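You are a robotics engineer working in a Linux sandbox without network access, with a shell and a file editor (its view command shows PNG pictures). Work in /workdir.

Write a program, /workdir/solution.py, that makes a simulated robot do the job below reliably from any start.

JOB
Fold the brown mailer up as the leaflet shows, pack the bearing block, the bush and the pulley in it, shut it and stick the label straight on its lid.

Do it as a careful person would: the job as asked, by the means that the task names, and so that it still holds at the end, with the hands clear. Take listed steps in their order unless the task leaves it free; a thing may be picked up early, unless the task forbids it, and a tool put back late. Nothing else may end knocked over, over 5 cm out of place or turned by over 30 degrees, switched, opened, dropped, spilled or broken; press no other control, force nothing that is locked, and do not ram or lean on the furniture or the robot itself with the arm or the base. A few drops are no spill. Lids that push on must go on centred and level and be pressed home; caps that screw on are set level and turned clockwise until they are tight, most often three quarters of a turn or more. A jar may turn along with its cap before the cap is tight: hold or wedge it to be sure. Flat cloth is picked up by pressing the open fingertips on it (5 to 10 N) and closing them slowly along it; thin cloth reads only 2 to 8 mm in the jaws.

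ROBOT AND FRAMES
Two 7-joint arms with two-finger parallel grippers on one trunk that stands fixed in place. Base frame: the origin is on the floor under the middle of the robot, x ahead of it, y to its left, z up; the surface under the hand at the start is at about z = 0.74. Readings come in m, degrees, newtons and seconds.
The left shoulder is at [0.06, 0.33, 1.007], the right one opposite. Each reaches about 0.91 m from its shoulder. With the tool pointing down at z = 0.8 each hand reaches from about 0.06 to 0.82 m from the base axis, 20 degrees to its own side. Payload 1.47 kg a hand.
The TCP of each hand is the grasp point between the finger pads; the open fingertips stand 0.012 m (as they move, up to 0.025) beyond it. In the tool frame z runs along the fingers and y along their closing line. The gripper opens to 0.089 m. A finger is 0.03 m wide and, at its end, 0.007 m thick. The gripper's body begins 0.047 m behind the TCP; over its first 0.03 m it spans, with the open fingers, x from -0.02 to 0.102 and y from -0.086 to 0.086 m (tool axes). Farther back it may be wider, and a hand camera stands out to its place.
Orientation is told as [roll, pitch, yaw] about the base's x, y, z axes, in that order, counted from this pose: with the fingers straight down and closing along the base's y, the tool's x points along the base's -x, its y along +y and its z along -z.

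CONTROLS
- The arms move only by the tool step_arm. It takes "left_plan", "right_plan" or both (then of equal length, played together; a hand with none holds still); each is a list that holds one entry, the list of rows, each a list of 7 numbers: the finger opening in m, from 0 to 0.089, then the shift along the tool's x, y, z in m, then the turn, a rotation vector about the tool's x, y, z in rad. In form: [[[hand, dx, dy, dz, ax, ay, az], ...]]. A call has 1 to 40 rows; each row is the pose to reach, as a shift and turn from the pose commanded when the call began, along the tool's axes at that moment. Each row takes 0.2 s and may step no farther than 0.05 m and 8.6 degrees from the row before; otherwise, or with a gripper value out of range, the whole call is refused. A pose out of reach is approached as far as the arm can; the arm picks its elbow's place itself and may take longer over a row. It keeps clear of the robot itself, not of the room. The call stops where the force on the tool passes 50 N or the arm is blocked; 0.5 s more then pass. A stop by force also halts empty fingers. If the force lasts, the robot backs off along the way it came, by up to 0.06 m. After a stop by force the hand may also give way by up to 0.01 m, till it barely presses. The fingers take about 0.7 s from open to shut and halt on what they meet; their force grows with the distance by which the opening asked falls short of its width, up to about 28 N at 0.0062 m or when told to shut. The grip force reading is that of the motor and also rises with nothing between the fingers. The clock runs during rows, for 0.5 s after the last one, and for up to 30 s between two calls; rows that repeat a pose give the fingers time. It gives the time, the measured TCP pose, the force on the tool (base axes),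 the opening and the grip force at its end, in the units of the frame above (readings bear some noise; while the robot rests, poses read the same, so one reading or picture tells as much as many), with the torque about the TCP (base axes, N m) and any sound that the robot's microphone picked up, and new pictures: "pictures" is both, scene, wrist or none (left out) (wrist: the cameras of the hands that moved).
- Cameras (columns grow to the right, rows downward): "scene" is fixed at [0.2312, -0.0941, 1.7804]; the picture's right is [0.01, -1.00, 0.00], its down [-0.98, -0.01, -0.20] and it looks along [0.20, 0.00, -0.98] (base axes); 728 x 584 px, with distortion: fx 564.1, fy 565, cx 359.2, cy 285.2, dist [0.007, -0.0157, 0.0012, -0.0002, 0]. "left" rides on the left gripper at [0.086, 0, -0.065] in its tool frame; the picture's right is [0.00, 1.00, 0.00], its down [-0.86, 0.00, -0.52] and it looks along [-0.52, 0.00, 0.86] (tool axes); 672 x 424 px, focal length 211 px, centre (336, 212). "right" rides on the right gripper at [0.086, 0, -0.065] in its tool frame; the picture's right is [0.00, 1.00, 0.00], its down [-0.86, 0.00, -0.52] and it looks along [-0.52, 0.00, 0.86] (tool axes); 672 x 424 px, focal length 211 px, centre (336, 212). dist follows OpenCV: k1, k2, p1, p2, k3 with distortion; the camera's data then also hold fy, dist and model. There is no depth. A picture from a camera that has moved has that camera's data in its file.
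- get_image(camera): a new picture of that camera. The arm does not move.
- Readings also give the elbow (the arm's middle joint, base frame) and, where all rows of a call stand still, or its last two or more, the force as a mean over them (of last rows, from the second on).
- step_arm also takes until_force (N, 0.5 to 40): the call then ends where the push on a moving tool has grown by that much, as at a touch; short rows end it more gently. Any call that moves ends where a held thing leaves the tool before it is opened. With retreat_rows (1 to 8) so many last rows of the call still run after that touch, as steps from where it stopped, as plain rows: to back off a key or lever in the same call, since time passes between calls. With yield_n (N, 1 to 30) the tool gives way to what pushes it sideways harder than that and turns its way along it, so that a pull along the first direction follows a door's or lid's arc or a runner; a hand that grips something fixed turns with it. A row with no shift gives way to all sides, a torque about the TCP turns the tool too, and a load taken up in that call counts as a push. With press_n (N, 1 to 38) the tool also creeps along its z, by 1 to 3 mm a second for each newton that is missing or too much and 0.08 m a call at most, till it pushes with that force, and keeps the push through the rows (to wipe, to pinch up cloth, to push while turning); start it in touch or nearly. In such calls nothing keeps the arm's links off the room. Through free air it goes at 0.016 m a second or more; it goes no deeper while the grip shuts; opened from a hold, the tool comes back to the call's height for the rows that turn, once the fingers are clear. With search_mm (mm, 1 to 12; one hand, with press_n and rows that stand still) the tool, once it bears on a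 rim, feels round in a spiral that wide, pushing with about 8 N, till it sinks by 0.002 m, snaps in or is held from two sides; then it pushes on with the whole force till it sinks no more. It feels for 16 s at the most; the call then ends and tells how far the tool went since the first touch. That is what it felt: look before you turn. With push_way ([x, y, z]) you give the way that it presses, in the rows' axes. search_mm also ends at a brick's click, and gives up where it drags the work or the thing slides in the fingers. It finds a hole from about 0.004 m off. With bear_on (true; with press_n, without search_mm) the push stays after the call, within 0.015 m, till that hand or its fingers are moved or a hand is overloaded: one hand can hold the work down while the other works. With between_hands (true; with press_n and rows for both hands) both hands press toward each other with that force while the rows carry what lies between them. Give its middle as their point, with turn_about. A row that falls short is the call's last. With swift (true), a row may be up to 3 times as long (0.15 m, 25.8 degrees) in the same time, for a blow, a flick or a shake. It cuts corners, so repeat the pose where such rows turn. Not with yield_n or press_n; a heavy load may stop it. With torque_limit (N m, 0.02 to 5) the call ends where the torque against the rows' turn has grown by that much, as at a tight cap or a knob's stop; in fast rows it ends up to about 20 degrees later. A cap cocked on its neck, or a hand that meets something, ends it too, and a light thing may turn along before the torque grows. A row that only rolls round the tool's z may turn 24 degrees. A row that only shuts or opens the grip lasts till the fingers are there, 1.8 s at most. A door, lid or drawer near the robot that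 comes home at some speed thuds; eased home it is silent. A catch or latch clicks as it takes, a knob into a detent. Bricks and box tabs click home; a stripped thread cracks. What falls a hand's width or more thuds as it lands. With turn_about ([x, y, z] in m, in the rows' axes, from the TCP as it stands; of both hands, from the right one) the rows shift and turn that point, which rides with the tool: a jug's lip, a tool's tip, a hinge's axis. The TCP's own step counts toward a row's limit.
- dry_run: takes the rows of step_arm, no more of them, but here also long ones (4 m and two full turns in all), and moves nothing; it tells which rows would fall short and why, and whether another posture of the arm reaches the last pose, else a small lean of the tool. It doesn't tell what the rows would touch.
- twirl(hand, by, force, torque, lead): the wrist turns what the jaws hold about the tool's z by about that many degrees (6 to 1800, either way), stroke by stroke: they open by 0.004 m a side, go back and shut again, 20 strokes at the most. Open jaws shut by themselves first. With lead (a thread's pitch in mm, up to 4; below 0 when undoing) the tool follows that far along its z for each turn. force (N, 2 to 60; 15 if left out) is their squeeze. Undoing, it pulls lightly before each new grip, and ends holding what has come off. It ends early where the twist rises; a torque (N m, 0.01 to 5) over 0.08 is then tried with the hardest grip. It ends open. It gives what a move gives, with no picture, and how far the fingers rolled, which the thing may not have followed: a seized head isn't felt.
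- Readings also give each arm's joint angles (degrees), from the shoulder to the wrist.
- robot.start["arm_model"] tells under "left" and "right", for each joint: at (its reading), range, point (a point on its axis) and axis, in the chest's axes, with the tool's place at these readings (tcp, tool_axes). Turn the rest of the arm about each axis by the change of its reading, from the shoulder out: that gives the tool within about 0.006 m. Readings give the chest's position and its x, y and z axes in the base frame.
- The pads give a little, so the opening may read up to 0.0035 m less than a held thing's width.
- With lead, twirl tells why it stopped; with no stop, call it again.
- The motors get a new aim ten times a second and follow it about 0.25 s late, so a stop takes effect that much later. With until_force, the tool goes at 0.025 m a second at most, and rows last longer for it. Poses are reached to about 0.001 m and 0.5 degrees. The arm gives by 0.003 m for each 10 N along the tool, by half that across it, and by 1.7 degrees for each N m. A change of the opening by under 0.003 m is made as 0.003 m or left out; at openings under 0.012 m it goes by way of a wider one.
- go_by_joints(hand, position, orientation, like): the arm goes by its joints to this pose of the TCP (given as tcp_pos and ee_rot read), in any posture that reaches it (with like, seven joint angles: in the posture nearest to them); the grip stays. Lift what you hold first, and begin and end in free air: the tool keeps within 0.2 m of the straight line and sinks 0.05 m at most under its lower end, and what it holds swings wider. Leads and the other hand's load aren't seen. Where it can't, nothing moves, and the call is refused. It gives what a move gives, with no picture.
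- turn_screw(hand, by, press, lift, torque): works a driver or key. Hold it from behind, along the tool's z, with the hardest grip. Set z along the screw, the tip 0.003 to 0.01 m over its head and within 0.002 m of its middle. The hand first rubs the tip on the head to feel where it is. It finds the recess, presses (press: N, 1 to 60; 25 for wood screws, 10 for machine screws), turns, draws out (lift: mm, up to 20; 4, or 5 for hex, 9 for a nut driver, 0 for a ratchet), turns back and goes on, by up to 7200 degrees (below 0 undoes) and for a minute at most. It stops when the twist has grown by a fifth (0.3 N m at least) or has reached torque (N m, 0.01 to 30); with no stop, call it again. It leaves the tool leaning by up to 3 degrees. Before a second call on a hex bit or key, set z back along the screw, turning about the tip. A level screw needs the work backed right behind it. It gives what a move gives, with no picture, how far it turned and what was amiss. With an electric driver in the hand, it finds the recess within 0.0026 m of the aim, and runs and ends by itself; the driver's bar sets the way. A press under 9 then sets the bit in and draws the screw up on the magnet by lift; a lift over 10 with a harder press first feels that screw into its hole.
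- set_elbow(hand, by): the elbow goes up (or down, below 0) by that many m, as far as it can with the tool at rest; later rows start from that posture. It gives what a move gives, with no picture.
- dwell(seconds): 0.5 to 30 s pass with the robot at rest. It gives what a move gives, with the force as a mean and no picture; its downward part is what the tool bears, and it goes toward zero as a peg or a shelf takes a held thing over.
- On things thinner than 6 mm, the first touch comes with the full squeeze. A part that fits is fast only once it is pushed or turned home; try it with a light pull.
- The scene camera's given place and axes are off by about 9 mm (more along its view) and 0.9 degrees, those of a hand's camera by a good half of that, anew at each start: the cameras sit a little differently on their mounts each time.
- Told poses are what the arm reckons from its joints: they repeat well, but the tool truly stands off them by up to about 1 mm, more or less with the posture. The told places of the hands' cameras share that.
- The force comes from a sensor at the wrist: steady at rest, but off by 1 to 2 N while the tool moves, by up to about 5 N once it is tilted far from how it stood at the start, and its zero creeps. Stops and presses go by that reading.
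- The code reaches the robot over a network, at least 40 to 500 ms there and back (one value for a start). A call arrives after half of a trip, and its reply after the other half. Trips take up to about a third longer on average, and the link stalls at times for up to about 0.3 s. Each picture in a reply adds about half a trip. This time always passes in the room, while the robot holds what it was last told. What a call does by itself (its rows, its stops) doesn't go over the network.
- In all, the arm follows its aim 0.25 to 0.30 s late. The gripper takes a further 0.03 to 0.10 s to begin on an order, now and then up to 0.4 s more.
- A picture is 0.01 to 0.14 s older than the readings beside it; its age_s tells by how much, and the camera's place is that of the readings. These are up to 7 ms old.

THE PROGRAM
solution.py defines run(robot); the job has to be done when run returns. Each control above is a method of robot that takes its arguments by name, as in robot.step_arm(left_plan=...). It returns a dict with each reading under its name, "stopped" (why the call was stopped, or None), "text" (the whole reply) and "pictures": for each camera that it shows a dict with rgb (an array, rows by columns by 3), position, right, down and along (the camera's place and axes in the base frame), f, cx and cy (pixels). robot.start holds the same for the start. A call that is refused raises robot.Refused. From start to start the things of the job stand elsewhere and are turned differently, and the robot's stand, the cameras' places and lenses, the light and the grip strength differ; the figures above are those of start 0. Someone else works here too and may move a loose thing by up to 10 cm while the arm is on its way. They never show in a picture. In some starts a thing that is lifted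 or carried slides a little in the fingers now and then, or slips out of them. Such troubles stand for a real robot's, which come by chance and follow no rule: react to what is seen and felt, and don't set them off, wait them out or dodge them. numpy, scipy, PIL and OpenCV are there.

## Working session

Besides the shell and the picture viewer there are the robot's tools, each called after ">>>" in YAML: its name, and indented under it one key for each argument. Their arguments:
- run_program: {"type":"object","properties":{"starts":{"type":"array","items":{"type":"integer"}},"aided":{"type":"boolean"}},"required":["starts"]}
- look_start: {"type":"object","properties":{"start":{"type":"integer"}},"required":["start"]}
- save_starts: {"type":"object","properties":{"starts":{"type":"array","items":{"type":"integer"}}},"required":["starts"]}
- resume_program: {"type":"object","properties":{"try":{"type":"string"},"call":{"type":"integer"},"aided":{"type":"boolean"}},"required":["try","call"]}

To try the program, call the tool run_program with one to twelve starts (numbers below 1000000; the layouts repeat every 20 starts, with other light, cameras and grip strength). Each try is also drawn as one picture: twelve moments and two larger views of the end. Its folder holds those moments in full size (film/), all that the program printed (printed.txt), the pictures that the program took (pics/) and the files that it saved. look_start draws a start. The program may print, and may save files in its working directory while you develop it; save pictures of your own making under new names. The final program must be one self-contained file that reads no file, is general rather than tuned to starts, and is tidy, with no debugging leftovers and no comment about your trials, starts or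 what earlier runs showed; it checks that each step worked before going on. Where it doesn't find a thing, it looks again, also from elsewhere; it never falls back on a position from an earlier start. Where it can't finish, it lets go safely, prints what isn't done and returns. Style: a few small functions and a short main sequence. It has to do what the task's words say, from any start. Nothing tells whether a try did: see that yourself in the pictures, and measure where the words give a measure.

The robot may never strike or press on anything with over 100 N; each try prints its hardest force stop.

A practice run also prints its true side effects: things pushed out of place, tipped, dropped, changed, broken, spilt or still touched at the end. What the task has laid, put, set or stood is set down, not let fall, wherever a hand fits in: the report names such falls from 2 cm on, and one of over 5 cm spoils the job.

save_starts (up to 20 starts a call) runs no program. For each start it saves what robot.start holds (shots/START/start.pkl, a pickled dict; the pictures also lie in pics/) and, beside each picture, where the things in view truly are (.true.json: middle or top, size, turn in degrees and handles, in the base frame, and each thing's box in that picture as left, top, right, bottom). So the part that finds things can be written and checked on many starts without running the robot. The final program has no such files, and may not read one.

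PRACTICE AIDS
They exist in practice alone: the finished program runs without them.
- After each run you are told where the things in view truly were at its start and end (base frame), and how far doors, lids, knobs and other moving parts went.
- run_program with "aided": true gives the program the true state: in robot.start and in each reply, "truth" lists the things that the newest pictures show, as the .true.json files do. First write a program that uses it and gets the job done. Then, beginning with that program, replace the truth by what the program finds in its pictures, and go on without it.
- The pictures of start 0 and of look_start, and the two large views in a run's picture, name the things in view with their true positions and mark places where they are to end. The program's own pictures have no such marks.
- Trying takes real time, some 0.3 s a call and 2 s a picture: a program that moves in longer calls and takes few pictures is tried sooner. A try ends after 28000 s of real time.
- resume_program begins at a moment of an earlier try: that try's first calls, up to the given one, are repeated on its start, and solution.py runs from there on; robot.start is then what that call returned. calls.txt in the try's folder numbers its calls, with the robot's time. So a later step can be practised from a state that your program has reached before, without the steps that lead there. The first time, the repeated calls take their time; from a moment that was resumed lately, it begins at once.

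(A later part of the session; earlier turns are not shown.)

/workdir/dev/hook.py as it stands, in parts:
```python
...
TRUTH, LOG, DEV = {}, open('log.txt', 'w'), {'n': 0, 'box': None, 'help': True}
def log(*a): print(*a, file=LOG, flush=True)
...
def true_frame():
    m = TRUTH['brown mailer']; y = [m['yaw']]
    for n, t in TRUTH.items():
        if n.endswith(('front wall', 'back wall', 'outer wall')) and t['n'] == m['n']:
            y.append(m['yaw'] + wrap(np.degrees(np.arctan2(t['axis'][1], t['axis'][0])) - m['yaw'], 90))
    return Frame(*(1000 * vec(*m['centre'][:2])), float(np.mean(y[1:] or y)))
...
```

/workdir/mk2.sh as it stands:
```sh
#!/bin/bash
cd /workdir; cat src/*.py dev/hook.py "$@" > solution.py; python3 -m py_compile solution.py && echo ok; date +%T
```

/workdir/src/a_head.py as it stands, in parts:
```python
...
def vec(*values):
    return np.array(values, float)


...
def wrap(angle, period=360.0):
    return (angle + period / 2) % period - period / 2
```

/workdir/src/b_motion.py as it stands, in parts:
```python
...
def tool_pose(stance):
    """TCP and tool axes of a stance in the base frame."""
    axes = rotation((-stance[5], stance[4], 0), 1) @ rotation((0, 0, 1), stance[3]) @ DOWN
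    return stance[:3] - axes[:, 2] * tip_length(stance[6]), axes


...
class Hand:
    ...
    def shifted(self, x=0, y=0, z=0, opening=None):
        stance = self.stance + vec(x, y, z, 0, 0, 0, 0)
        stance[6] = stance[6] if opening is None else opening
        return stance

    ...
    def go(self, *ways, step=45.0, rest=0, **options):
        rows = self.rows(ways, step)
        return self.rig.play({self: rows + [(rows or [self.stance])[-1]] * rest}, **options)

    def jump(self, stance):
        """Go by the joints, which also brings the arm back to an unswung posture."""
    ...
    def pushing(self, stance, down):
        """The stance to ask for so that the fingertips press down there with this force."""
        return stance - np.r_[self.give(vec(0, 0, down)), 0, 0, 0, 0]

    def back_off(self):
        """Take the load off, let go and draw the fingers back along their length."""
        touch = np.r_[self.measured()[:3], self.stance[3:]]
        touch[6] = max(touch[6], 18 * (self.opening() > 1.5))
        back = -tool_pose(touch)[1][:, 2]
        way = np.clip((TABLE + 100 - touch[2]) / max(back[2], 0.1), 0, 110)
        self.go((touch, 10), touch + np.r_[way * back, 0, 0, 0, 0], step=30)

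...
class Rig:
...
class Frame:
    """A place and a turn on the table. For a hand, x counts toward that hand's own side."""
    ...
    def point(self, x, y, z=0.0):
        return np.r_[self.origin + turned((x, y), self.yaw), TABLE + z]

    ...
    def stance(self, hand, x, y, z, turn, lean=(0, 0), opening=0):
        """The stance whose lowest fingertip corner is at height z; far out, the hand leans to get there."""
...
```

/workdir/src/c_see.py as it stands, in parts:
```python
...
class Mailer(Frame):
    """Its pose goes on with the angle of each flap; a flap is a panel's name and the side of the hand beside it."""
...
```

>>> resume_program:
  try: "072_start3"
  call: 49
  aided: true

```text
start 3: the program ran to its end; ended at 90 s after 4 calls; force stops 1, the hardest at 50 N; side effects: ship box lid is still touched; picture: runs/075_start3/film.png
truly, at the start (base frame, m): brown mailer middle [0.386, -0.068, 0.741], turned -94.0 degrees; bearing block middle [0.295, 0.192, 0.748], turned 160.0 degrees; brown mailer inside top [0.39, -0.068, 0.743], turned -94.0 degrees; bush middle [0.443, 0.233, 0.748], turned -167.0 degrees; pulley middle [0.587, 0.106, 0.748], turned 22.0 degrees; label middle [0.448, -0.363, 0.815], turned -109.0 degrees; brown mailer left inner wall middle [0.399, 0.131, 0.741], turned to 0.0 degrees (shut 90.0, open 0.0); brown mailer left wall top middle [0.397, 0.097, 0.741], turned to 0.0 degrees (shut 90.0, open 0.0); brown mailer left outer wall middle [0.394, 0.062, 0.741], turned to -0.0 degrees (shut 90.0, open 0.0); brown mailer right back ear middle [0.462, -0.192, 0.741], turned to 0.0 degrees (shut 90.0, open 0.0); brown mailer right outer wall middle [0.377, -0.198, 0.741], turned to -0.0 degrees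 (shut 90.0, open 0.0); brown mailer right wall top middle [0.375, -0.232, 0.741], turned to 0.0 degrees (shut 90.0, open 0.0); brown mailer left back ear middle [0.478, 0.045, 0.741], turned to 0.0 degrees (shut 90.0, open 0.0); brown mailer right inner wall middle [0.373, -0.266, 0.741], turned to 0.0 degrees (shut 90.0, open 0.0); brown mailer left front ear middle [0.31, 0.056, 0.741], turned to -0.0 degrees (shut 90.0, open 0.0); brown mailer right lid wing middle [0.548, -0.189, 0.741], turned to 0.0 degrees (shut 90.0, open 0.0)
truly, at the end (base frame, m): brown mailer middle [0.385, 0.044, 0.742], turned -151.0 degrees; bearing block middle [0.283, 0.35, 0.748], turned 180.0 degrees; brown mailer inside top [0.386, 0.041, 0.743], turned -151.0 degrees; bush middle [0.435, 0.382, 0.748], turned -162.0 degrees; label middle [0.448, -0.363, 0.815], turned -109.0 degrees; brown mailer front wall middle [0.344, 0.119, 0.742], turned to 0.0 degrees (shut 90.0, open 0.0); brown mailer lid middle [0.465, -0.105, 0.741], turned to 0.0 degrees (shut 90.0, open 0.0); brown mailer back wall middle [0.425, -0.031, 0.742], turned to -0.1 degrees (shut 90.0, open 0.0); brown mailer left lid wing middle [0.562, -0.052, 0.742], turned to 0.4 degrees (shut 90.0, open 0.0); brown mailer right front ear middle [0.24, 0.062, 0.742], turned to 0.1 degrees (shut 90.0, open 0.0); brown mailer left back ear middle [0.529, 0.027, 0.742], turned to 0.5 degrees (shut 90.0, open 0.0); brown mailer right outer wall middle [0.27, -0.018, 0.742], turned to -0.0 degrees (shut 90.0, open 0.0); brown mailer tuck flap middle [0.504, -0.175, 0.742], turned to 0.0 degrees (shut 90.0, open 0.0); brown mailer right wall top middle [0.24, -0.034, 0.742], turned to -0.0 degrees (shut 90.0, open 0.0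); brown mailer right lid wing middle [0.369, -0.157, 0.742], turned to 0.4 degrees (shut 90.0, open 0.0); brown mailer left front ear middle [0.449, 0.175, 0.742], turned to 0.2 degrees (shut 90.0, open 0.0)
truly, parts that move: brown mailer left inner wall turns from 90 (shut) to 0 (open) degrees: 0 at the start, 0 to 0 on the way, 0 at the end; brown mailer left wall top turns from 90 (shut) to 0 (open) degrees: 0 at the start, 0 to 0 on the way, 0 at the end; brown mailer left outer wall turns from 90 (shut) to 0 (open) degrees: -0 at the start, -0 to -0 on the way, -0 at the end; brown mailer right back ear turns from 90 (shut) to 0 (open) degrees: 0 at the start, 0 to 0 on the way, 0 at the end; brown mailer right outer wall turns from 90 (shut) to 0 (open) degrees: -0 at the start, -0 to -0 on the way, -0 at the end; brown mailer right wall top turns from 90 (shut) to 0 (open) degrees: 0 at the start, 0 to 0 on the way, -0 at the end; brown mailer left back ear turns from 90 (shut) to 0 (open) degrees: 0 at the start, 0 to 0.5 on the way, 0.5 at the end; brown mailer right inner wall turns from 90 (shut) to 0 (open) degrees: 0 at the start, 0 to 0 on the way, 0 at the end
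    try: return _play(self, plans, **kw)
                ~~~~~^^^^^^^^^^^^^^^^^^^
  File "solution.py", line 224, in play
    raise Trouble('the arm was stopped: ' + stopped)
<run_path>.Trouble: the arm was stopped: stopped in row 5 (left hand): the force on the tool passed its limit at 50 N (the readings are from after the stop); the commanded pose is now the measured one

steps  end@4
label [139.6 387.5] yaw 42 [0.815, 0.816]
```

```bash
cd /workdir; cat runs/075*/log.txt | cut -c1-150
```

```text
   true [ 375.    42.  -151.9]
2 t=87 _run<run l tip [319.4  77.2] 12.3 err [ 0.4 -0.   0.3] F [-0.2 -0.2] 0.2 op 0.0 q3 35 q7 95 
2 t=87 _run<run r tip [-466.1  -59.6] 12.0 err [-0.2 -1.  -0. ] F [-0.1 -0.2] 0.1 op 0.0 q3 -30 q7 -28 
3 t=88 _run<run l tip [317.7  78.6] 2.6 err [-0.2  0.3  2.5] F [-1.6  2.2] 6.7 op 0.0 q3 34 q7 97 
3 t=88 _run<run r tip [-464.9  -60.2] 2.9 err [-0.8 -0.5  3.9] F [ 0.5 -1.7] 8.0 op 0.0 q3 -29 q7 -28 
4 t=90 _run<run l tip [327.2  81.8] 2.9 err [0. 0. 0.] F [-0.7  0.2] 0.0 op 0.0 q3 33 q7 96 stopped in row 5 (left hand): the force on the tool passed
4 t=90 _run<run r tip [-474.4  -56.9] 3.1 err [-0.  0.  0.] F [-0.6 -0.2] 0.4 op 0.0 q3 -29 q7 -29 stopped in row 5 (left hand): the force on the tool
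    try: return _play(self, plans, **kw)
                ~~~~~^^^^^^^^^^^^^^^^^^^
  File "solution.py", line 224, in play
    raise Trouble('the arm was stopped: ' + stopped)
<run_path>.Trouble: the arm was stopped: stopped in row 5 (left hand): the force on the tool passed its limit at 50 N (the readings are from after the

steps  end@4
label [139.6 387.5] yaw 42 [0.815, 0.816]
```

```bash
cd /workdir; cat > dev/x1.py <<'E'
def _run(robot):
    rig = Rig(robot); L, R = rig.hands
    DEV['box'] = Frame(0, 0, 0)
    def truth():
        robot.get_image(camera='left'); log('   true', true_frame().pose)
    L.stance[3] = wrap(L.stance[3] - 180) + 180; R.stance[3] = wrap(R.stance[3] + 180) - 180
    R.go(R.shifted(y=-150, z=40))
    def trial(tag, local, d, step, turn=227, lean=(0, 0), opening=0, force=6, **kw):
        truth(); box = Mailer(*true_frame().pose)
        s = np.r_[box.point(*local, 3), turn, lean, opening]
        s[2] += np.abs(tool_pose(s)[1][2, :2]) @ (15, 7 + opening / 2)
        log('---', tag)
        try:
            L.go(s + vec(0, 0, 30, 0, 0, 0, 0), s + vec(0, 0, 8, 0, 0, 0, 0))
            L.go(L.pushing(s, force), step=5, rest=1)
            L.go(L.shifted(*d), step=step, **kw)
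            L.go(L.shifted(*-vec(*d)), step=step, **kw)
        except Trouble as e: log('STOP')
        L.back_off(); L.jump(L.stance)
    trial('same', (27, -60), (30, 10), 4.6)
    trial('base middle', (0, 0), (30, 10), 4.6)
    trial('base middle fast', (0, 0), (30, 10), 17)
    trial('wall middle', (0, -85), (30, 10), 4.6)
    trial('open', (0, 0), (30, 10), 4.6, opening=60)
    trial('lean', (27, -60), (30, 10), 4.6, lean=(20, 6))
    trial('lean back', (27, -60), (30, 10), 4.6, lean=(-20, -6))
    trial('tangent', (27, -60), (20, 20), 4.6)
    trial('light', (27, -60), (30, 10), 4.6, force=2)
    truth()
E
./mk2.sh dev/x1.py
```

```text
ok
11:45:38
```

>>> resume_program:
  try: "072_start3"
  call: 49
  aided: true

```text
start 3: the program ran to its end; ended at 172 s after 65 calls; force stops 0; side effects: none; picture: runs/076_start3/film.png
truly, at the start (base frame, m): brown mailer middle [0.386, -0.068, 0.741], turned -94.0 degrees; bearing block middle [0.295, 0.192, 0.748], turned 160.0 degrees; brown mailer inside top [0.39, -0.068, 0.743], turned -94.0 degrees; bush middle [0.443, 0.233, 0.748], turned -167.0 degrees; pulley middle [0.587, 0.106, 0.748], turned 22.0 degrees; label middle [0.448, -0.363, 0.815], turned -109.0 degrees; brown mailer left inner wall middle [0.399, 0.131, 0.741], turned to 0.0 degrees (shut 90.0, open 0.0); brown mailer left wall top middle [0.397, 0.097, 0.741], turned to 0.0 degrees (shut 90.0, open 0.0); brown mailer left outer wall middle [0.394, 0.062, 0.741], turned to -0.0 degrees (shut 90.0, open 0.0); brown mailer right back ear middle [0.462, -0.192, 0.741], turned to 0.0 degrees (shut 90.0, open 0.0); brown mailer right outer wall middle [0.377, -0.198, 0.741], turned to -0.0 degrees (shut 90.0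, open 0.0); brown mailer right wall top middle [0.375, -0.232, 0.741], turned to 0.0 degrees (shut 90.0, open 0.0); brown mailer left back ear middle [0.478, 0.045, 0.741], turned to 0.0 degrees (shut 90.0, open 0.0); brown mailer right inner wall middle [0.373, -0.266, 0.741], turned to 0.0 degrees (shut 90.0, open 0.0); brown mailer left front ear middle [0.31, 0.056, 0.741], turned to -0.0 degrees (shut 90.0, open 0.0); brown mailer right lid wing middle [0.548, -0.189, 0.741], turned to 0.0 degrees (shut 90.0, open 0.0)
truly, at the end (base frame, m): brown mailer middle [0.393, 0.023, 0.742], turned -152.0 degrees; bearing block middle [0.283, 0.35, 0.748], turned 180.0 degrees; brown mailer inside top [0.395, 0.02, 0.743], turned -152.0 degrees; pulley middle [0.592, 0.37, 0.748], turned 22.0 degrees; label middle [0.448, -0.363, 0.815], turned -109.0 degrees; brown mailer front wall middle [0.352, 0.098, 0.742], turned to 0.0 degrees (shut 90.0, open 0.0); brown mailer right front ear middle [0.248, 0.041, 0.742], turned to 0.3 degrees (shut 90.0, open 0.0); brown mailer right outer wall middle [0.278, -0.038, 0.742], turned to 0.0 degrees (shut 90.0, open 0.0); brown mailer left front ear middle [0.457, 0.154, 0.742], turned to 0.2 degrees (shut 90.0, open 0.0); brown mailer back wall middle [0.433, -0.052, 0.742], turned to -0.0 degrees (shut 90.0, open 0.0); brown mailer right wall top middle [0.248, -0.055, 0.742], turned to 0.1 degrees (shut 90.0, open 0.0); brown mailer tuck flap middle [0.511, -0.196, 0.742], turned to 0.0 degrees (shut 90.0, open 0.0); brown mailer left outer wall middle [0.507, 0.085, 0.742], turned to -0.0 degrees (shut 90.0, open 0.0); brown mailer lid middle [0.473, -0.126, 0.741], turned to 0.0 degrees (shut 90.0, open 0.0); brown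 mailer right back ear middle [0.328, -0.107, 0.742], turned to 0.5 degrees (shut 90.0, open 0.0); brown mailer right lid wing middle [0.376, -0.178, 0.742], turned to 0.4 degrees (shut 90.0, open 0.0)
truly, parts that move: brown mailer left inner wall turns from 90 (shut) to 0 (open) degrees: 0 at the start, 0 to 0.1 on the way, 0.1 at the end; brown mailer left wall top turns from 90 (shut) to 0 (open) degrees: 0 at the start, 0 to 1.1 on the way, 0.6 at the end; brown mailer left outer wall turns from 90 (shut) to 0 (open) degrees: -0 at the start, -0 to -0 on the way, -0 at the end; brown mailer right back ear turns from 90 (shut) to 0 (open) degrees: 0 at the start, 0 to 0.5 on the way, 0.5 at the end; brown mailer right outer wall turns from 90 (shut) to 0 (open) degrees: -0 at the start, -0 to 0.2 on the way, 0 at the end; brown mailer right wall top turns from 90 (shut) to 0 (open) degrees: 0 at the start, -0.1 to 0.1 on the way, 0.1 at the end; brown mailer left back ear turns from 90 (shut) to 0 (open) degrees: 0 at the start, 0 to 0.5 on the way, 0.4 at the end; brown mailer right inner wall turns from 90 (shut) to 0 (open) degrees: 0 at the start, -0.1 to 0 on the way, -0.1 at the end
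steps  end@65
label [136.6 365.2] yaw 42 [0.815, 0.816]
```

```bash
cd /workdir; grep -v "back_off\|F \[.*\] -\?0\.. op" runs/076*/log.txt | cut -c1-130; grep stopped runs/076*/log.txt | cut -c1-130
```

```text
   true [ 375.    42.  -151.9]
--- same
4 t=90 trial<_run l tip [322.6  82.8] 2.5 err [ 0.8 -0.5  2.4] F [-1.   1.1] 6.7 op 0.0 q3 33 q7 95 
5 t=92 trial<_run l tip [351.5  93.4] 2.5 err [-0.3  0.2  2.4] F [-3.3  0.4] 7.7 op 0.0 q3 31 q7 92 
6 t=94 trial<_run l tip [322.9  83.6] 2.6 err [1.1 0.4 2.5] F [2.3 1. ] 6.0 op 0.0 q3 33 q7 95 
   true [ 378.    38.  -151.9]
--- base middle
11 t=100 trial<_run l tip [377.2  38.8] 2.4 err [ 0.5 -0.4  2.9] F [-0.6  1.3] 6.5 op 0.0 q3 9 q7 93 
12 t=102 trial<_run l tip [406.8  48.8] 2.7 err [ 0.2 -0.4  3.2] F [-3.6 -0.6] 8.5 op 0.0 q3 8 q7 89 
13 t=104 trial<_run l tip [379.3  40.2] 2.8 err [2.6 1.  3.3] F [2.  1.8] 7.4 op 0.0 q3 9 q7 92 
   true [ 382.    36.  -151.9]
--- base middle fast
18 t=109 trial<_run l tip [381.3  36.1] 2.6 err [ 0.7 -1.2  3.2] F [-1.2  0. ] 5.9 op 0.0 q3 9 q7 92 
19 t=110 trial<_run l tip [410.5  46.3] 2.8 err [-0.1 -0.9  3.4] F [-4.2 -0.9] 9.1 op 0.0 q3 8 q7 89 
20 t=111 trial<_run l tip [383.   38.2] 2.4 err [2.4 1.  3. ] F [1.7 1.9] 7.7 op 0.0 q3 9 q7 93 
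   true [ 388.    36.  -152.7]
--- wall middle
25 t=116 trial<_run l tip [348.6 111.7] 2.5 err [ 0.8 -0.7  2.5] F [-1.   1.1] 6.0 op 0.0 q3 8 q7 85 
26 t=118 trial<_run l tip [377.9 122.4] 2.6 err [ 0.2 -0.   2.6] F [-3.5 -0.7] 9.2 op 0.0 q3 6 q7 81 
27 t=120 trial<_run l tip [350.3 112.8] 2.6 err [2.5 0.4 2.6] F [2.6 1. ] 6.5 op 0.0 q3 8 q7 85 
   true [ 390.    34.  -151.9]
--- open
32 t=126 trial<_run l tip [389.4  34.7] 2.5 err [ 0.8 -0.6  3.1] F [-0.9  1.2] 7.0 op 60.7 q3 6 q7 92 
33 t=128 trial<_run l tip [418.5  43.4] 3.0 err [-0.1 -1.9  3.6] F [-3.5 -2.2] 9.4 op 58.8 q3 6 q7 88 
34 t=130 trial<_run l tip [393.4  36. ] 2.7 err [4.8 0.7 3.3] F [3.3 1.7] 8.2 op 58.3 q3 6 q7 92 
   true [ 391.    33.  -152.7]
--- lean
39 t=135 trial<_run l tip [338.7  74.6] 7.3 err [ 0.4 -0.4  1.5] F [0.1 0.1] 3.6 op 0.0 q3 6 q7 65 
40 t=137 trial<_run l tip [368.6  84.4] 7.1 err [ 0.3 -0.6  1.3] F [-2.1 -1.3] 5.7 op 0.0 q3 5 q7 63 
41 t=139 trial<_run l tip [339.1  75.6] 7.2 err [0.9 0.6 1.4] F [2.2 1.2] 5.9 op 0.0 q3 6 q7 65 
   true [ 392.    33.  -152.7]
--- lean back
46 t=146 trial<_run l tip [339.2  74.8] 7.3 err [-0.1 -0.2  1.5] F [-1.5  1.6] 5.9 op 0.0 q3 24 q7 147 
47 t=148 trial<_run l tip [368.6  84.6] 7.2 err [-0.6 -0.4  1.4] F [-2.6 -1.3] 6.5 op 0.0 q3 22 q7 143 
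48 t=150 trial<_run l tip [340.2  75.3] 7.2 err [1.  0.2 1.5] F [2.6 0.9] 6.2 op 0.0 q3 24 q7 147 
   true [ 393.    31.  -152.7]
--- tangent
53 t=156 trial<_run l tip [340.6  72.5] 2.3 err [ 0.4 -0.5  2.4] F [-2.6  0.6] 7.4 op 0.0 q3 -25 q7 84 
54 t=158 trial<_run l tip [360.2  91.7] 2.3 err [-0.  -1.3  2.4] F [-3.1 -1.3] 9.0 op 0.0 q3 -26 q7 79 
55 t=160 trial<_run l tip [342.7  74.3] 2.5 err [2.4 1.2 2.6] F [2.3 3.6] 9.5 op 0.0 q3 -25 q7 84 
   true [ 394.    27.  -151.9]
--- light
60 t=166 trial<_run l tip [342.   67.9] 2.5 err [0.5 0.3 0.5] F [ 0.1 -0.2] 1.3 op 0.0 q3 4 q7 91 
61 t=168 trial<_run l tip [371.5  77.7] 2.6 err [-0.   0.1  0.6] F [-1.5  0.2] 3.5 op 0.0 q3 3 q7 87 
62 t=170 trial<_run l tip [341.9  67.7] 2.6 err [0.4 0.1 0.6] F [0.7 0. ] 2.0 op 0.0 q3 4 q7 91 
   true [ 393.    23.  -151.4]
steps  end@65
label [136.6 365.2] yaw 42 [0.815, 0.816]
```

```bash
cd /workdir; sed -n '/=====/,$p' runs/072_start3/log.txt | cut -c1-170 | sed -n '11,22p'; echo; awk '$1>=38 && $1<=150' runs/072_start16/log.txt | grep -v "stand_back\|back_off" | cut -c1-175
```

```text
16 t=29 set_down<set_aside l tip [-410.4 -124. ] 4.5 err [-0.1  0.6  0.7] F [-0.3  0.1] 0.1 op 45.1 q3 -21 q7 5 
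17 t=30 set_down<set_aside l tip [-410.3 -124.2] 102.7 err [0.  0.5 1.3] F [-0.5 -0.3] 0.6 op 45.1 q3 -17 q7 6 
18 t=32 pick<set_aside l tip [-302.2   36.1] 124.8 err [0.7 0.2 0.2] F [0.3 0.3] -0.1 op 88.3 q3 -11 q7 9 
19 PART find_part<pick bush true [443. 233. 748.] tilt 0 inbox [-303.9   36.8] err [  2.2   0.4 -39.6]
20 t=34 pick<set_aside l tip [-304.1   38.5] 31.3 err [ 0.4 -0.4  0.6] F [ 0.  -0.1] 0.0 op 60.5 q3 -10 q7 6 
21 t=35 pick<set_aside l tip [-304.3   39.1] 9.9 err [0.2 0.1 0.7] F [ 0.2 -0.1] -0.2 op 60.5 q3 -12 q7 5 
22 t=36 pick<set_aside l tip [-304.6   38.7] 8.8 err [-0.1 -0.3 -0.3] F [ 0.3 -0.1] 0.1 op 31.2 q3 -12 q7 5 
23 t=37 pick<set_aside l tip [-304.7   38.9] 39.4 err [-0.2 -0.1  0.3] F [0.2 0. ] -0.6 op 31.2 q3 -12 q7 6 
24 t=39 set_aside<make_room l tip [-440.    24.9] 39.7 err [0.4 0.2 0.1] F [ 0.4 -0.2] 0.0 op 25.9 q3 -19 q7 -8 
26 t=40 set_down<set_aside l tip [-441.    24.9] 23.1 err [-0.6  0.3 -0. ] F [0.1 0.1] 0.0 op 21.6 q3 -19 q7 -9 
27 t=42 back_off<stand_back l tip [-442.9   49.7] 99.5 err [-0.3 -0.1 -0.5] F [-0.1 -0.1] -0.4 op 21.6 q3 -19 q7 -7 
28 t=45 stand_back<inspect l tip [-202.1   20.8] 170.1 err [-0.2  0.2  0.1] F [-0.1  0.1] 0.4 op 88.3 q3 1 q7 118 

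38 t=82 hold<stand_front r tip [-14.9  89.9] 17.6 err [ 0.1 -0.1 -0.1] F [-0.3 -0.5] -0.1 op 16.5 q3 19 q7 144 
39 t=83 hold<stand_front r tip [-15.1  89.8] 6.5 err [-0.1 -0.2  0.3] F [0.1 0.3] -0.0 op 16.5 q3 18 q7 145 
40 t=85 bear<hold r tip [-15.1  93.9] 3.3 err [-7.7 -1.5 16.3] F [-2.2  7.8] 28.2 op 19.1 q3 17 q7 146 
41 t=87 bear<hold r tip [-15.2  94.2] 3.1 err [-6.9 -4.6 17.8] F [0.1 4. ] 30.6 op 20.1 q3 16 q7 147 
42 t=87 LOOK confirm<hold [0.86]  at [471.   19.   92.3] tilt 0 err [ 0.3  0.7 -0.2] 
43 t=89 pry<stand_front l tip [ 119.9 -129.9] 130.3 err [-0.1  0.1  0.3] F [ 0.1 -0. ] 0.0 op 0.0 q3 -15 q7 107 
44 t=91 lever<pry l tip [  31.7 -130. ] 9.2 err [-0.3  1.  -0.1] F [-0.1 -0.6] -0.4 op 0.0 q3 -11 q7 113 
45 t=94 lever<pry l tip [  31.3 -124. ] -0.5 err [-0.7 -0.   0.2] F [ 0.7 -0.3] 2.0 op 0.0 q3 -11 q7 113 
46 t=96 bear<lever l tip [  31.4 -123.5] -0.5 err [-0.1 -5.2  3.1] F [-0.4 -6.9] 3.3 op 0.0 q3 -11 q7 114 
47 t=97 bear<lever l tip [  31.4 -123.1] -0.5 err [ 0.8 -5.1  2.2] F [-0.2 -8.8] 1.4 op 0.0 q3 -11 q7 114 
48 t=99 lever<pry l tip [32.6 -3.5] 158.3 err [-0.4 -2.3  2.4] F [ 0.6 -3.2] 5.3 op 0.0 q3 -12 q7 125 
49 t=100 lever<pry l tip [ 31.9 -23. ] 171.7 err [-0.1  0.8 -0.2] F [0.2 0.6] 0.4 op 0.0 q3 -13 q7 123 
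50 t=104 pry<stand_front l tip [199.1 -27.5] 170.4 err [-0.  -0.1  0.4] F [0.2 0.6] 0.3 op 88.8 q3 -19 q7 105 
53 t=109 hold<stand_front r tip [-8.5 30.5] 17.5 err [-0.5  0.5  0.3] F [ 0.3 -0.1] 0.1 op 9.6 q3 17 q7 135 
54 t=110 hold<stand_front r tip [-8.1 29.6] 5.7 err [-0.1 -0.4  0. ] F [-0.3  0.2] 0.7 op 9.6 q3 16 q7 135 
55 t=113 bear<hold r tip [-7.8 32.5] 3.8 err [-8.3 -2.4 20.5] F [-1.8  7.7] 32.5 op 11.9 q3 15 q7 136 
56 t=113 LOOK confirm<hold [0.81]  at [472.   19.   92.3] tilt 0 err [-0.2  0.4  0.1] bw=23/24
57 t=115 pry<stand_front l tip [ 120.  -130.1] 129.6 err [-0.  -0.1 -0.4] F [-0.1  0.6] 0.3 op 0.0 q3 -16 q7 107 
58 t=118 lever<pry l tip [  31.6 -130. ] 9.7 err [-0.4  1.   0.4] F [-0.2 -0.1] -0.1 op 0.0 q3 -12 q7 113 
59 t=119 lever<pry l tip [  32.2 -123.8] -0.1 err [0.2 0.2 0.6] F [ 1.2 -2.1] 0.1 op 0.0 q3 -12 q7 113 
60 t=121 bear<lever l tip [  32.1 -123.1] -0.5 err [ 0.4 -9.3  6.7] F [ -0.8 -12.8] 3.2 op 0.0 q3 -12 q7 114 
61 t=123 bear<lever l tip [  32.1 -122.8] -0.4 err [  1.7 -10.3   6.3] F [ -0.2 -14.2] 1.4 op 0.0 q3 -12 q7 114 
62 t=125 lever<pry l tip [ 33.4 -84.5] 56.4 err [-1.2 -9.4 12.4] F [-0.1 -9. ] 12.6 op 0.0 q3 -13 q7 116 
63 t=126 lever<pry l tip [  31.7 -101.6] 67.6 err [-0.3  1.  -0.1] F [0.1 0.8] 0.2 op 0.0 q3 -13 q7 115 
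64 t=129 pry<stand_front l tip [198.7 -27.8] 170.2 err [-0.3  0.5  0.2] F [0.4 0.8] 0.2 op 88.8 q3 -18 q7 105 
65 t=129 LOOK confirm<stand_front [0.81]  at [471.   20.   92.9] tilt 0 err [-0.9 -0.1  0.1] fw=30/30 bw=23/24
66 t=136 sweep<stand_front l tip [ 72.3 -25. ] 37.9 err [ 0.3 -2.5  4.5] F [ 0.8 -2.6] 5.3 op 0.0 q3 -10 q7 98 
67 t=141 sweep<stand_front l tip [219.8 -90.3] 169.8 err [-0.2 -0.3 -0.2] F [0.3 0.5] 0.6 op 0.0 q3 -21 q7 101 
71 t=146 LOOK inspect<stand_walls [0.3, 0.4] BAD at [466.   19.   93.1] tilt 25 err [1.1 1.  1.1] fw=91/71 bw=-3/-99
74 t=153 bear<hold r tip [184.9   0.9] 3.7 err [-2.6 -6.7 14. ] F [-0.4  1. ] 24.1 op 42.2 q3 8 q7 96 
75 t=153 LOOK confirm<hold [0.85]  at [472.   19.   93.4] tilt 0 err [ 0.3  0.4 -0.3] fw=71/-99 bw=24/-99
82 t=171 LOOK inspect<stand_walls [0.84, 0.83]  at [473.   19.   92.9] tilt 0 err [-0.2  0.9 -0. ] fw=70/-99 bw=68/-99
83 t=176 hold<fold_ears r tip [35.4 -0.4] 16.0 err [ 0.4 -0.4 -0.4] F [-0.2 -0.3] -0.1 op 19.5 q3 18 q7 32 
84 t=178 hold<fold_ears r tip [35.2 -0.1] 4.8 err [ 0.2 -0.1 -0.1] F [ 0.1 -0.3] 1.2 op 19.5 q3 17 q7 32 
85 t=180 bear<hold r tip [40.8  0.3] 0.6 err [-0.3 -8.4 16.1] F [ 5.6 -0.1] 25.8 op 22.8 q3 17 q7 31 
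86 t=182 bear<hold r tip [41.1  0.3] 0.6 err [-4.9 -9.5 20.1] F [1.1 0.1] 30.7 op 23.8 q3 18 q7 30 
87 t=182 LOOK confirm<hold [0.83]  at [473.   20.   92.9] tilt 0 err [-0.5  0.8 -0.1] fw=71/71 bw=67/67
88 t=188 fold_ear<fold_ears l tip [ 76.8 -34.5] 18.4 err [-1.   1.5  0.4] F [0.3 0.4] 0.3 op 0.0 q3 -15 q7 59 
89 t=190 fold_ear<fold_ears l tip [184.7 -28.1] 69.5 err [-0.6  1.2  0. ] F [-0.  -0.1] 0.0 op 0.0 q3 -23 q7 58 
90 t=195 fold_ear<fold_ears l tip [76.8 36.7] 18.9 err [-1.1  0.7  0.9] F [ 0.7 -0.7] 0.1 op 0.0 q3 -17 q7 55 
91 t=198 fold_ear<fold_ears l tip [184.5  29.6] 69.6 err [-0.7  0.3  0.1] F [-0.1  0. ] -0.2 op 0.0 q3 -26 q7 59 
97 t=206 LOOK inspect<fold_ears [0.87, 0.8]  at [472.  19.  93.] tilt 0 err [-0.1  0.2 -0.1] fw=67/-99 bw=61/-99 feL=76/76 beL=77/76
98 t=212 hold<fold_ears l tip [34.3  0.7] 16.5 err [-0.7  0.7  0.2] F [ 0.  -0.2] -0.1 op 20.5 q3 -1 q7 23 
99 t=213 hold<fold_ears l tip [33.8  1.1] 5.0 err [-1.2  1.1  0.2] F [-0.1 -0.1] 0.1 op 20.5 q3 -3 q7 21 
100 t=216 bear<hold l tip [40.   0.7] 0.4 err [-1.3 -7.8 15.6] F [ 6.7 -0.8] 25.6 op 23.1 q3 -3 q7 20 
101 t=217 bear<hold l tip [40.2  0.7] 0.1 err [-6.4 -8.6 19.4] F [ 0.9 -0.2] 28.7 op 24.4 q3 -2 q7 19 
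102 t=217 LOOK confirm<hold [0.83]  at [472.   19.   92.9] tilt 0 err [-0.5 -0.1 -0.1] fw=66/67 bw=61/61 feL=76/76 beL=77/76
103 t=224 fold_ear<fold_ears r tip [ 77.6 -35.3] 18.2 err [-0.2  0.7  0.2] F [0.2 0.8] 1.1 op 0.0 q3 14 q7 68 
104 t=225 fold_ear<fold_ears r tip [185.1 -28.9] 69.6 err [-0.2  0.5  0.1] F [-0.1  0.4] 0.8 op 0.0 q3 8 q7 63 
105 t=231 fold_ear<fold_ears r tip [78.  36.5] 18.7 err [0.1 0.5 0.7] F [ 0.7 -0.3] 1.0 op 0.0 q3 15 q7 61 
106 t=233 fold_ear<fold_ears r tip [185.1  29.1] 70.1 err [-0.2 -0.3  0.6] F [0.5 0.7] 0.3 op 0.0 q3 7 q7 60 
112 t=242 LOOK inspect<fold_ears [0.86, 0.85]  at [471.  20.  92.] tilt 0 err [-0.5  0.6  0.2] fw=67/-99 bw=61/-99 feR=77/75 feL=76/76 beR=74/74 beL=78/76
113 t=247 hold<close_side r tip [35.3 -0.4] 16.4 err [ 0.3 -0.4  0.1] F [-0.3 -0.7] -0.4 op 20.1 q3 21 q7 34 
114 t=249 hold<close_side r tip [34.7  0.4] 5.1 err [-0.3  0.4  0.3] F [0.2 0.9] 0.3 op 20.1 q3 20 q7 34 
115 t=252 bear<hold r tip [40.6  0.1] 0.6 err [-0.9 -9.6 16.9] F [ 5.1 -1. ] 25.0 op 22.8 q3 20 q7 34 
116 t=254 bear<hold r tip [40.8  0.1] 0.3 err [ -5.4 -10.2  20.8] F [ 1.2 -1.2] 30.6 op 24.1 q3 21 q7 33 
117 t=254 LOOK confirm<hold [0.87]  at [471.   20.   92.3] tilt 0 err [-0.2  1.1 -0.2] fw=67/67 bw=62/61 feR=76/75 feL=76/76 beR=74/74 beL=78/76
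118 t=257 lift_flap<close_side l tip [240.    0.3] 120.3 err [0.  0.3 0.3] F [-0.4  0.3] 0.4 op 24.1 q3 -17 q7 14 
119 t=259 lever<lift_flap l tip [226.3   0.1] 12.7 err [0.8 0.1 0.1] F [-0.2 -0.6] -0.4 op 24.1 q3 -17 q7 -12 
120 t=261 lever<lift_flap l tip [218.9   0.5] 3.3 err [0.4 0.5 0.6] F [-0.1  0.4] 0.4 op 24.1 q3 -20 q7 -14 
121 t=263 bear<lever l tip [216.9  -0. ] 2.8 err [ 2.2 -0.3  0.4] F [4.  0.4] 1.0 op 24.8 q3 -20 q7 -13 
122 t=264 bear<lever l tip [216.4  -0. ] 2.8 err [ 3.6 -0.5  0.6] F [ 6.6 -0.2] 0.8 op 25.7 q3 -20 q7 -12 
123 t=265 bear<lever l tip [216.5   0.1] 2.4 err [ 4.3 -0.5  0.6] F [7.5 1. ] 3.5 op 25.7 q3 -20 q7 -12 
124 t=267 bear<lever l tip [216.4   0.1] 2.4 err [ 4.6 -0.7 -0.1] F [ 7.4 -0.1] 1.0 op 25.7 q3 -20 q7 -12 
125 t=269 lever<lift_flap l tip [189.6   0.1] 54.3 err [ 3.3 -1.9  2.3] F [5.7 0.4] 5.6 op 25.1 q3 -21 q7 0 
126 t=270 lever<lift_flap l tip [210.2   0.8] 64.7 err [0.2 0.8 0. ] F [0.  0.5] 0.3 op 24.1 q3 -22 q7 -2 
127 t=271 lift_flap<close_side l tip [248.6   0.8] 62.8 err [0.1 0.8 0.2] F [0.2 0.4] 0.5 op 24.1 q3 -25 q7 -7 
128 t=273 roll_side<close_side l tip [219.4   0.6] 12.6 err [0.3 0.6 0.4] F [0.1 0.5] 0.3 op 36.3 q3 -22 q7 -32 
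129 t=279 roll_side<close_side l tip [47.5  0.4] 111.7 err [-0.3  0.4  0.4] F [0.5 1. ] 1.2 op 36.3 q3 -12 q7 6 
130 t=285 roll_side<close_side l tip [81.   0.1] 37.7 err [-0.3  0.1  0.7] F [-0.2  0.8] 1.9 op 42.9 q3 -19 q7 26 
133 t=292 draw_walls<close_side r tip [102.5  -0.3] 71.7 err [-0.5 -0.3 -0.3] F [0.1 0.5] 0.3 op 65.7 q3 17 q7 123 
134 t=295 draw_walls<close_side r tip [103.6   1.3] 54.9 err [-0.7 -1.1  4.2] F [0.3 0.8] 8.8 op 68.0 q3 17 q7 124 
135 t=318 draw_walls<close_side r tip [100.    0.8] 43.2 err [-1.  -4.6  8.9] F [ 2.5 -1.3] 14.6 op 16.8 q3 16 q7 124 
136 t=321 seat_side<close_side l tip [88.9 15.9] 29.6 err [-0.6 -2.1  3.7] F [ 0.4 -2.2] 4.8 op 26.4 q3 -14 q7 13 
137 t=323 seat_side<close_side l tip [85.9 13.5] 18.2 err [ -3.8 -11.3  16.5] F [ 1.8 -0.4] 31.5 op 38.9 q3 -14 q7 13 
138 t=326 seat_side<close_side l tip [95.8 18.7] 23.3 err [0.5 0.7 0.4] F [1.7 2.2] 0.6 op 11.6 q3 -14 q7 13 
139 t=328 seat_side<close_side l tip [96.9 16.6] 18.9 err [-2.3 -7.9 16.5] F [3.3 4. ] 32.7 op 9.9 q3 -14 q7 12 
140 t=331 seat_side<close_side l tip [95.8 15.9] 17.4 err [-3.3 -8.5 15.7] F [3.7 5.2] 31.1 op 11.9 q3 -13 q7 12 
141 t=334 seat_side<close_side l tip [93.3 17.2] 26.8 err [ 0.8 -0.8  0.8] F [1.4 1.2] -0.1 op 17.2 q3 -13 q7 13 
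142 t=336 seat_side<close_side l tip [87.7 15. ] 16.6 err [-2.  -9.8 14.8] F [5.1 2.7] 29.4 op 39.9 q3 -13 q7 14 
143 t=340 seat_side<close_side l tip [96.8 17.7] 22.9 err [ 1.5 -0.3 -0. ] F [3.4 0.4] 0.0 op 9.6 q3 -12 q7 13 
144 t=342 seat_side<close_side l tip [96.7 16.5] 18.0 err [-2.5 -8.1 15.6] F [2.8 1.2] 30.0 op 10.6 q3 -12 q7 13 heard: click, click
145 t=344 seat_side<close_side l tip [95.8 16.1] 16.3 err [-3.4 -8.4 14.6] F [0.9 1.5] 25.6 op 11.6 q3 -12 q7 13 
150 t=352 LOOK inspect<close_side [0.78, 0.88]  at [470.   19.   92.9] tilt 0 err [0.2 0.3 0.2] fw=92/-99 bw=88/-99 feR=58/75 feL=83/90 beR=72/72 beL=80/-99 owL=89/90 rL=89/86
```

```bash
cd /workdir; awk '$1>150 && $1<=215' runs/072_start16/log.txt | grep -v "stand_back\|back_off" | cut -c1-175; cat dev/side.py | head -60
```

```text
151 t=358 hold_wall<close_side l tip [93.5 16.7] 33.1 err [-1.8 -1.3  5.1] F [-0.   3.3] 10.3 op 9.6 q3 -21 q7 10 
152 t=360 hold_wall<close_side l tip [95.1 15.8] 19.1 err [-2.2 -5.4 10.4] F [0.2 1.2] 20.1 op 9.6 q3 -21 q7 10 
153 t=360 LOOK confirm<hold_wall [0.89]  at [471.   19.   93.4] tilt 0 err [-0.8 -0.8 -0.4] fw=92/91 bw=88/88 feR=58/-99 beR=72/-99 rL=90/86 iwL=90/95
154 t=364 lift_flap<close_side r tip [240.1  -0. ] 119.6 err [ 0.1 -0.  -0.4] F [-0.  0.] 0.7 op 24.4 q3 9 q7 11 
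155 t=366 lever<lift_flap r tip [225.    0.2] 12.4 err [-0.5  0.2 -0.3] F [ 0.4 -0.7] 0.0 op 24.4 q3 9 q7 -4 
156 t=368 lever<lift_flap r tip [218.3   0.1] 2.9 err [-0.2  0.1  0.2] F [-0.1  0.3] 0.2 op 24.4 q3 9 q7 -3 
157 t=370 bear<lever r tip [215.8   0.3] 2.6 err [ 1.7 -0.1  0.4] F [ 2.6 -0.2] 2.1 op 24.8 q3 9 q7 -3 
158 t=371 bear<lever r tip [215.3   0. ] 2.8 err [ 4.2 -0.1 -0.1] F [6.4 0.9] 1.3 op 25.7 q3 9 q7 -2 
159 t=373 bear<lever r tip [215.1  -0. ] 2.8 err [ 4.9 -0.8  0.4] F [7.2 0.3] 2.7 op 25.7 q3 9 q7 -2 
160 t=375 lever<lift_flap r tip [188.1   1. ] 54.2 err [ 3.3 -1.1  2.4] F [5.3 0.5] 5.9 op 25.1 q3 10 q7 4 
161 t=376 lever<lift_flap r tip [210.4   0.1] 64.1 err [ 0.4  0.1 -0.6] F [-0.1  0.8] -0.0 op 24.4 q3 9 q7 -1 
162 t=377 lift_flap<close_side r tip [248.9  -0. ] 62.8 err [ 0.5 -0.   0.1] F [-0.3  0.5] 0.3 op 24.4 q3 7 q7 -6 
163 t=379 roll_side<close_side r tip [218.9  -0.4] 12.0 err [-0.2 -0.4 -0.2] F [-0.2  0.5] 0.1 op 35.6 q3 10 q7 -23 
164 t=385 roll_side<close_side r tip [47.6  0.5] 111.4 err [-0.1  0.5  0.1] F [-0.1  0.5] 0.6 op 35.6 q3 17 q7 8 
165 t=392 roll_side<close_side r tip [80.6 -0.5] 39.1 err [-0.6 -0.5  2.1] F [0.7 1.9] 6.5 op 44.9 q3 8 q7 32 
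166 t=396 seat_side<close_side r tip [89.7 18.2] 26.1 err [0.2 0.2 0.2] F [-0.3  0.1] 0.2 op 22.4 q3 10 q7 22 
167 t=398 seat_side<close_side r tip [90.4 18.3] 12.2 err [ 0.6 -7.1 11.4] F [5.7 3.7] 24.0 op 38.9 q3 10 q7 22 
168 t=401 seat_side<close_side r tip [95.5 18.1] 23.2 err [0.2 0.1 0.3] F [-0.3  0.5] 0.1 op 6.3 q3 10 q7 21 
169 t=403 seat_side<close_side r tip [96.1 19. ] 11.9 err [-3.2 -6.1 10.3] F [0.8 2.8] 20.8 op 6.3 q3 10 q7 21 
170 t=405 seat_side<close_side r tip [96.  18.8] 12.0 err [-3.1 -6.2 11.2] F [0.1 3.3] 22.0 op 11.2 q3 10 q7 21 
171 t=408 seat_side<close_side r tip [92.6 18.6] 25.9 err [ 0.1  0.6 -0.1] F [0.  0.4] 0.3 op 17.2 q3 10 q7 22 
172 t=410 seat_side<close_side r tip [89.8 18.2] 12.3 err [ 0.1 -7.2 11.4] F [6.  4.5] 24.9 op 37.3 q3 10 q7 22 
173 t=413 seat_side<close_side r tip [95.1 18.6] 22.8 err [-0.1  0.6 -0.2] F [-0.2  0.6] 0.7 op 5.9 q3 10 q7 21 
174 t=415 seat_side<close_side r tip [96.1 19.8] 11.9 err [-3.1 -5.4 10.4] F [-0.2  2.8] 20.9 op 5.9 q3 10 q7 21 
175 t=418 seat_side<close_side r tip [95.8 19. ] 11.9 err [-3.3 -6.  11.1] F [1.3 4.7] 22.6 op 11.9 q3 10 q7 21 
176 t=420 seat_side<close_side r tip [92.8 18.6] 25.9 err [ 0.3  0.6 -0.1] F [-0.1  0.4] 0.2 op 15.8 q3 10 q7 22 
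177 t=423 seat_side<close_side r tip [90.1 18.3] 12.5 err [ 0.4 -7.1 11.6] F [6.1 4.5] 24.6 op 39.6 q3 10 q7 22 
178 t=426 seat_side<close_side r tip [95.6 17.9] 23.1 err [ 0.4 -0.1  0.2] F [-0.3  0.4] 0.4 op 6.9 q3 10 q7 21 
179 t=428 seat_side<close_side r tip [96.  19.1] 12.1 err [-3.3 -6.  10.5] F [-0.4  3. ] 21.0 op 6.9 q3 10 q7 21 
180 t=430 seat_side<close_side r tip [95.7 19. ] 11.8 err [-3.5 -6.  11. ] F [0.6 3.8] 22.4 op 11.6 q3 10 q7 21 
181 t=432 seat_side<close_side r tip [92.7 18.6] 25.7 err [ 0.2  0.6 -0.2] F [-0.3  0.7] 0.1 op 17.5 q3 10 q7 22 
186 t=440 LOOK inspect<close_side [0.74, 0.86]  at [473.   19.   92.9] tilt 0 err [-0.1  0.3  0.2] fw=90/-99 bw=89/-99 feR=57/75 beR=70/57 owR=4/-99 rR=-2/7 rL=90/85 iwR=21/17
187 t=447 hold_wall<close_side l tip [92.7 16.7] 33.9 err [-2.6 -1.3  5.9] F [-1.8  0.4] 11.2 op 9.6 q3 -29 q7 8 
188 t=449 hold_wall<close_side l tip [94.8 16. ] 19.2 err [-2.5 -5.3 10.5] F [-0.6  0.4] 20.9 op 9.6 q3 -30 q7 6 
189 t=449 LOOK confirm<hold_wall [0.8]  at [474.   18.   92.9] tilt 0 err [0.3 0.1 0.2] fw=90/90 bw=89/88 feR=57/-99 beR=70/-99 owR=5/-99 rR=-2/-99 rL=90/85 iwR=21/-99 iwL=90/
190 t=453 lift_flap<close_side r tip [240.3   0.2] 119.5 err [ 0.3  0.2 -0.5] F [0.3 0.2] 0.0 op 24.4 q3 -6 q7 11 
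191 t=455 lever<lift_flap r tip [225.7  -0.4] 12.8 err [ 0.2 -0.4  0.2] F [ 0.2 -0.4] 0.1 op 24.4 q3 -4 q7 -9 
192 t=457 lever<lift_flap r tip [218.3  -0. ] 3.2 err [-0.1 -0.   0.6] F [0.4 1.3] 1.2 op 24.4 q3 -4 q7 -9 
193 t=458 bear<lever r tip [215.9  -0. ] 2.9 err [ 1.6 -0.9  0.4] F [3.1 0.3] 1.9 op 25.1 q3 -4 q7 -8 
194 t=460 bear<lever r tip [215.1   0.3] 2.9 err [ 3.5 -0.6  0. ] F [6.1 0.9] 2.1 op 25.1 q3 -4 q7 -8 
195 t=462 bear<lever r tip [214.8   0.3] 2.9 err [ 4.3 -1.   0. ] F [6.6 0.4] 1.0 op 25.1 q3 -4 q7 -8 
196 t=463 bear<lever r tip [214.6   0.7] 3.0 err [ 4.9 -1.1  0.6] F [8.4 0.3] 2.5 op 25.7 q3 -4 q7 -8 
197 t=465 lever<lift_flap r tip [184.8   3.4] 51.8 err [0.6 0.2 0.1] F [1.7 0.7] 1.3 op 24.4 q3 -4 q7 0 
198 t=466 lever<lift_flap r tip [209.9   0.5] 64.4 err [-0.1  0.5 -0.3] F [-0.2  0.4] -0.2 op 24.1 q3 -5 q7 -2 
199 t=467 lift_flap<close_side r tip [247.7  -0.1] 62.9 err [-0.7 -0.1  0.3] F [-0.1  0.8] 0.0 op 24.1 q3 -7 q7 -7 
200 t=469 roll_side<close_side r tip [219.6  -0.3] 11.8 err [ 0.5 -0.3 -0.4] F [-0.4  0.6] -0.1 op 36.0 q3 -3 q7 -26 
201 t=475 roll_side<close_side r tip [47.   0.2] 111.1 err [-0.7  0.2 -0.2] F [-0.3  0.4] 0.3 op 36.0 q3 4 q7 6 
202 t=481 roll_side<close_side r tip [81.1  0.6] 38.5 err [-0.2  0.6  1.5] F [0.2 3.9] 5.0 op 44.6 q3 -6 q7 27 
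203 t=484 seat_side<close_side r tip [86.5 19.3] 30.0 err [-3.   1.3  4. ] F [-1.4  4.8] 9.1 op 30.4 q3 -2 q7 17 
204 t=488 seat_side<close_side r tip [84.4 23.5] 12.3 err [-5.3 -1.9 11.5] F [-0.1 11.4] 25.6 op 42.2 q3 -2 q7 17 
205 t=491 seat_side<close_side r tip [94.8 18.5] 23.7 err [-0.4  0.5  0.8] F [0.2 0.6] -0.1 op 5.6 q3 -2 q7 16 
206 t=493 seat_side<close_side r tip [95.9 18.9] 12.0 err [-3.3 -6.3 10.5] F [-0.2  1.2] 19.1 op 5.9 q3 -2 q7 16 
207 t=495 seat_side<close_side r tip [96.2 19.5] 11.6 err [-3.  -5.5 10.9] F [0.7 3.8] 20.6 op 11.6 q3 -2 q7 16 
208 t=498 seat_side<close_side r tip [92.6 18.3] 25.6 err [ 0.1  0.3 -0.4] F [-0.1  0.3] 0.1 op 17.5 q3 -2 q7 17 
209 t=501 seat_side<close_side r tip [90.  18.4] 12.3 err [ 0.3 -7.  11.5] F [6.1 4.9] 24.2 op 39.6 q3 -2 q7 17 
210 t=504 seat_side<close_side r tip [95.6 18.2] 23.2 err [0.4 0.2 0.3] F [0.1 0.6] 0.1 op 5.6 q3 -2 q7 17 
211 t=506 seat_side<close_side r tip [96.2 19.1] 12.0 err [-3.  -6.1 10.5] F [-0.5  1.4] 19.4 op 5.6 q3 -2 q7 16 
212 t=508 seat_side<close_side r tip [95.8 19.4] 11.6 err [-3.4 -5.6 10.8] F [1.1 4.4] 22.3 op 11.6 q3 -2 q7 16 
213 t=510 seat_side<close_side r tip [92.2 17.8] 25.9 err [-0.3 -0.2 -0. ] F [0.3 0.6] 0.1 op 17.5 q3 -1 q7 17 
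214 t=513 seat_side<close_side r tip [90.4 18.7] 12.0 err [ 0.7 -6.8 11.2] F [7.  5.6] 24.7 op 39.6 q3 -1 q7 17 
215 t=516 seat_side<close_side r tip [95.3 18.3] 22.8 err [ 0.   0.3 -0.2] F [0.2 0.5] -0.2 op 6.3 q3 -1 q7 17 
def corner_stance(hand, box, x, z, opening, lean, finger):
    """Stance with the pad's tip of the outer (1) or inner (-1) finger at (x, z)."""
    cos, sin = heading(lean)
    stance = box.stance(hand, x - finger * opening / 2 * cos, 0, 0, AHEAD, (lean, 0), opening)
    stance[2] += z + finger * opening / 2 * sin - (7 + opening / 2) * abs(sin)
    return stance
def lift_flap(hand, box, force=8, angle=54):
    def stance(lift, out=0.0, up=0.0):
        return corner_stance(hand, box, 165 + 64.3 * heading(lift)[0] + out, 64.3 * heading(lift)[1] + 0.6 + up, 24, 10, 1)
    def push(lift):
        return force * (heading(lift)[0] * box.direction(hand, 1, 0) + vec(0, 0, heading(lift)[1]))
    hand.go(stance(0, 8, 80), stance(0, 8, 10), rest=2)
    hand.tare()
    hand.go((stance(0, 8), 6), (stance(0, 1), 2.5))
    hand.bear(push(0) + vec(0, 0, 1.5), 1.3)
    felt(hand, box, 'bite')
    offset = hand.stance[:3] - stance(0)[:3] + hand.give(push(0))
    hand.go(*[stance(a) + np.r_[offset - hand.give(push(0.6 * a)), 0, 0, 0, 0] for a in np.linspace(0, angle, 7)[1:]], step=12, rest=2)
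    felt(hand, box, 'pried')
    hand.go(stance(angle, 4, 4), stance(angle, 18, 10), stance(0, 30, 60))
def draw_walls(hand, box):
    def stance(x, z, opening, force=0):
        return box.stance(hand, x, 0, z, OUTWARD, (0, 0), opening) - np.r_[hand.give(vec(0, 0, force)), 0, 0, 0, 0]
    hand.go(stance(103, 110, 66), stance(103, 72, 66), rest=2)
    hand.tare()
    hand.go(stance(103, 63, 66), stance(103, 56, 66, 8), step=5, rest=2)
    felt(hand, box, 'on ears')
    hand.go(*[stance(*a) for a in ((102, 53, 48, 10), (100, 49, 30, 13), (98, 46, 16, 18))], step=3, rest=2)
    felt(hand, box, 'drawn'); peek(hand.rig, 'scene', ''); peek(hand.rig, hand.name, '')
def roll_side(hand, box):
    def outer(x, z, opening=36, lean=20):
        return corner_stance(hand, box, x, z, opening, lean, 1)
    def arc(a, r):
        return outer(*(vec(98.3, 1.5) + r * heading(a)))
    def over(a, *rest):
        return outer(*(vec(96.5, 71.3) + 47 * heading(a)), *rest)
    def inner(x, z, lean=0):
        return corner_stance(hand, box, x, z, 102.5 - x, lean, -1)
    hand.go(outer(240, 70), outer(236, 6), rest=2); hand.tare()
    hand.go((arc(2, 125), 5), *[(arc(a, r), 10) for a, r in ((10, 121), (20, 117), (30, 113), (45, 109))], rest=2)
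    felt(hand, box, 'raised'); peek(hand.rig, hand.name, '')
    hand.go(*[(arc(a, 109), 14) for a in (55, 65, 75)], rest=2)
    felt(hand, box, 'raised'); peek(hand.rig, hand.name, '')
    hand.go(*[(arc(a, 109), 14) for a in (85, 95, 108)], rest=2)
    felt(hand, box, 'raised'); peek(hand.rig, hand.name, '')
    hand.go(over(150, 36, 25), over(175, 36, 30), over(175, 0, 30), outer(52, 76, 0, 0), inner(51, 77, -3), inner(50, 55), inner(60, 37), step=10, rest=2)
    felt(hand, box, 'rolled'); peek(hand.rig, hand.name, '')
def astride(hand, box, inner, outer, z, force=0, y=18):
    return box.stance(hand, (inner + outer) / 2, y, z, AHEAD, (0, -32), outer - inner) - np.r_[hand.give(vec(0, 0, force)), 0, 0, 0, 0]
def seat_side(hand, box):
    st = lambda *a: astride(hand, box, *a)
    for tag, ways in (('lean', [st(64, 101, 30, 0, 12), st(70, 101, 19), st(78, 101, 18)]), ('press', [st(78, 101, 13, 15), st(68, 105, 10, 22), st(66, 105, 9, 25)]),
                      ('ease', [st(67, 103, 14), st(72, 101, 18), st(82, 101, 17), st(92, 98.5, 15)]), ('press', [st(92, 98.5, 9, 24)]), ('relax', [st(89.5, 101, 8, 24)])):
        hand.go(*ways, step=6, rest=2)
        felt(hand, box, tag); peek(hand.rig, hand.name, '')
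def unload(hand, height):
    hand.stance[:3] -= hand.give(hand.force()); hand.ease(height); hand.go(rest=2); hand.resync()
```

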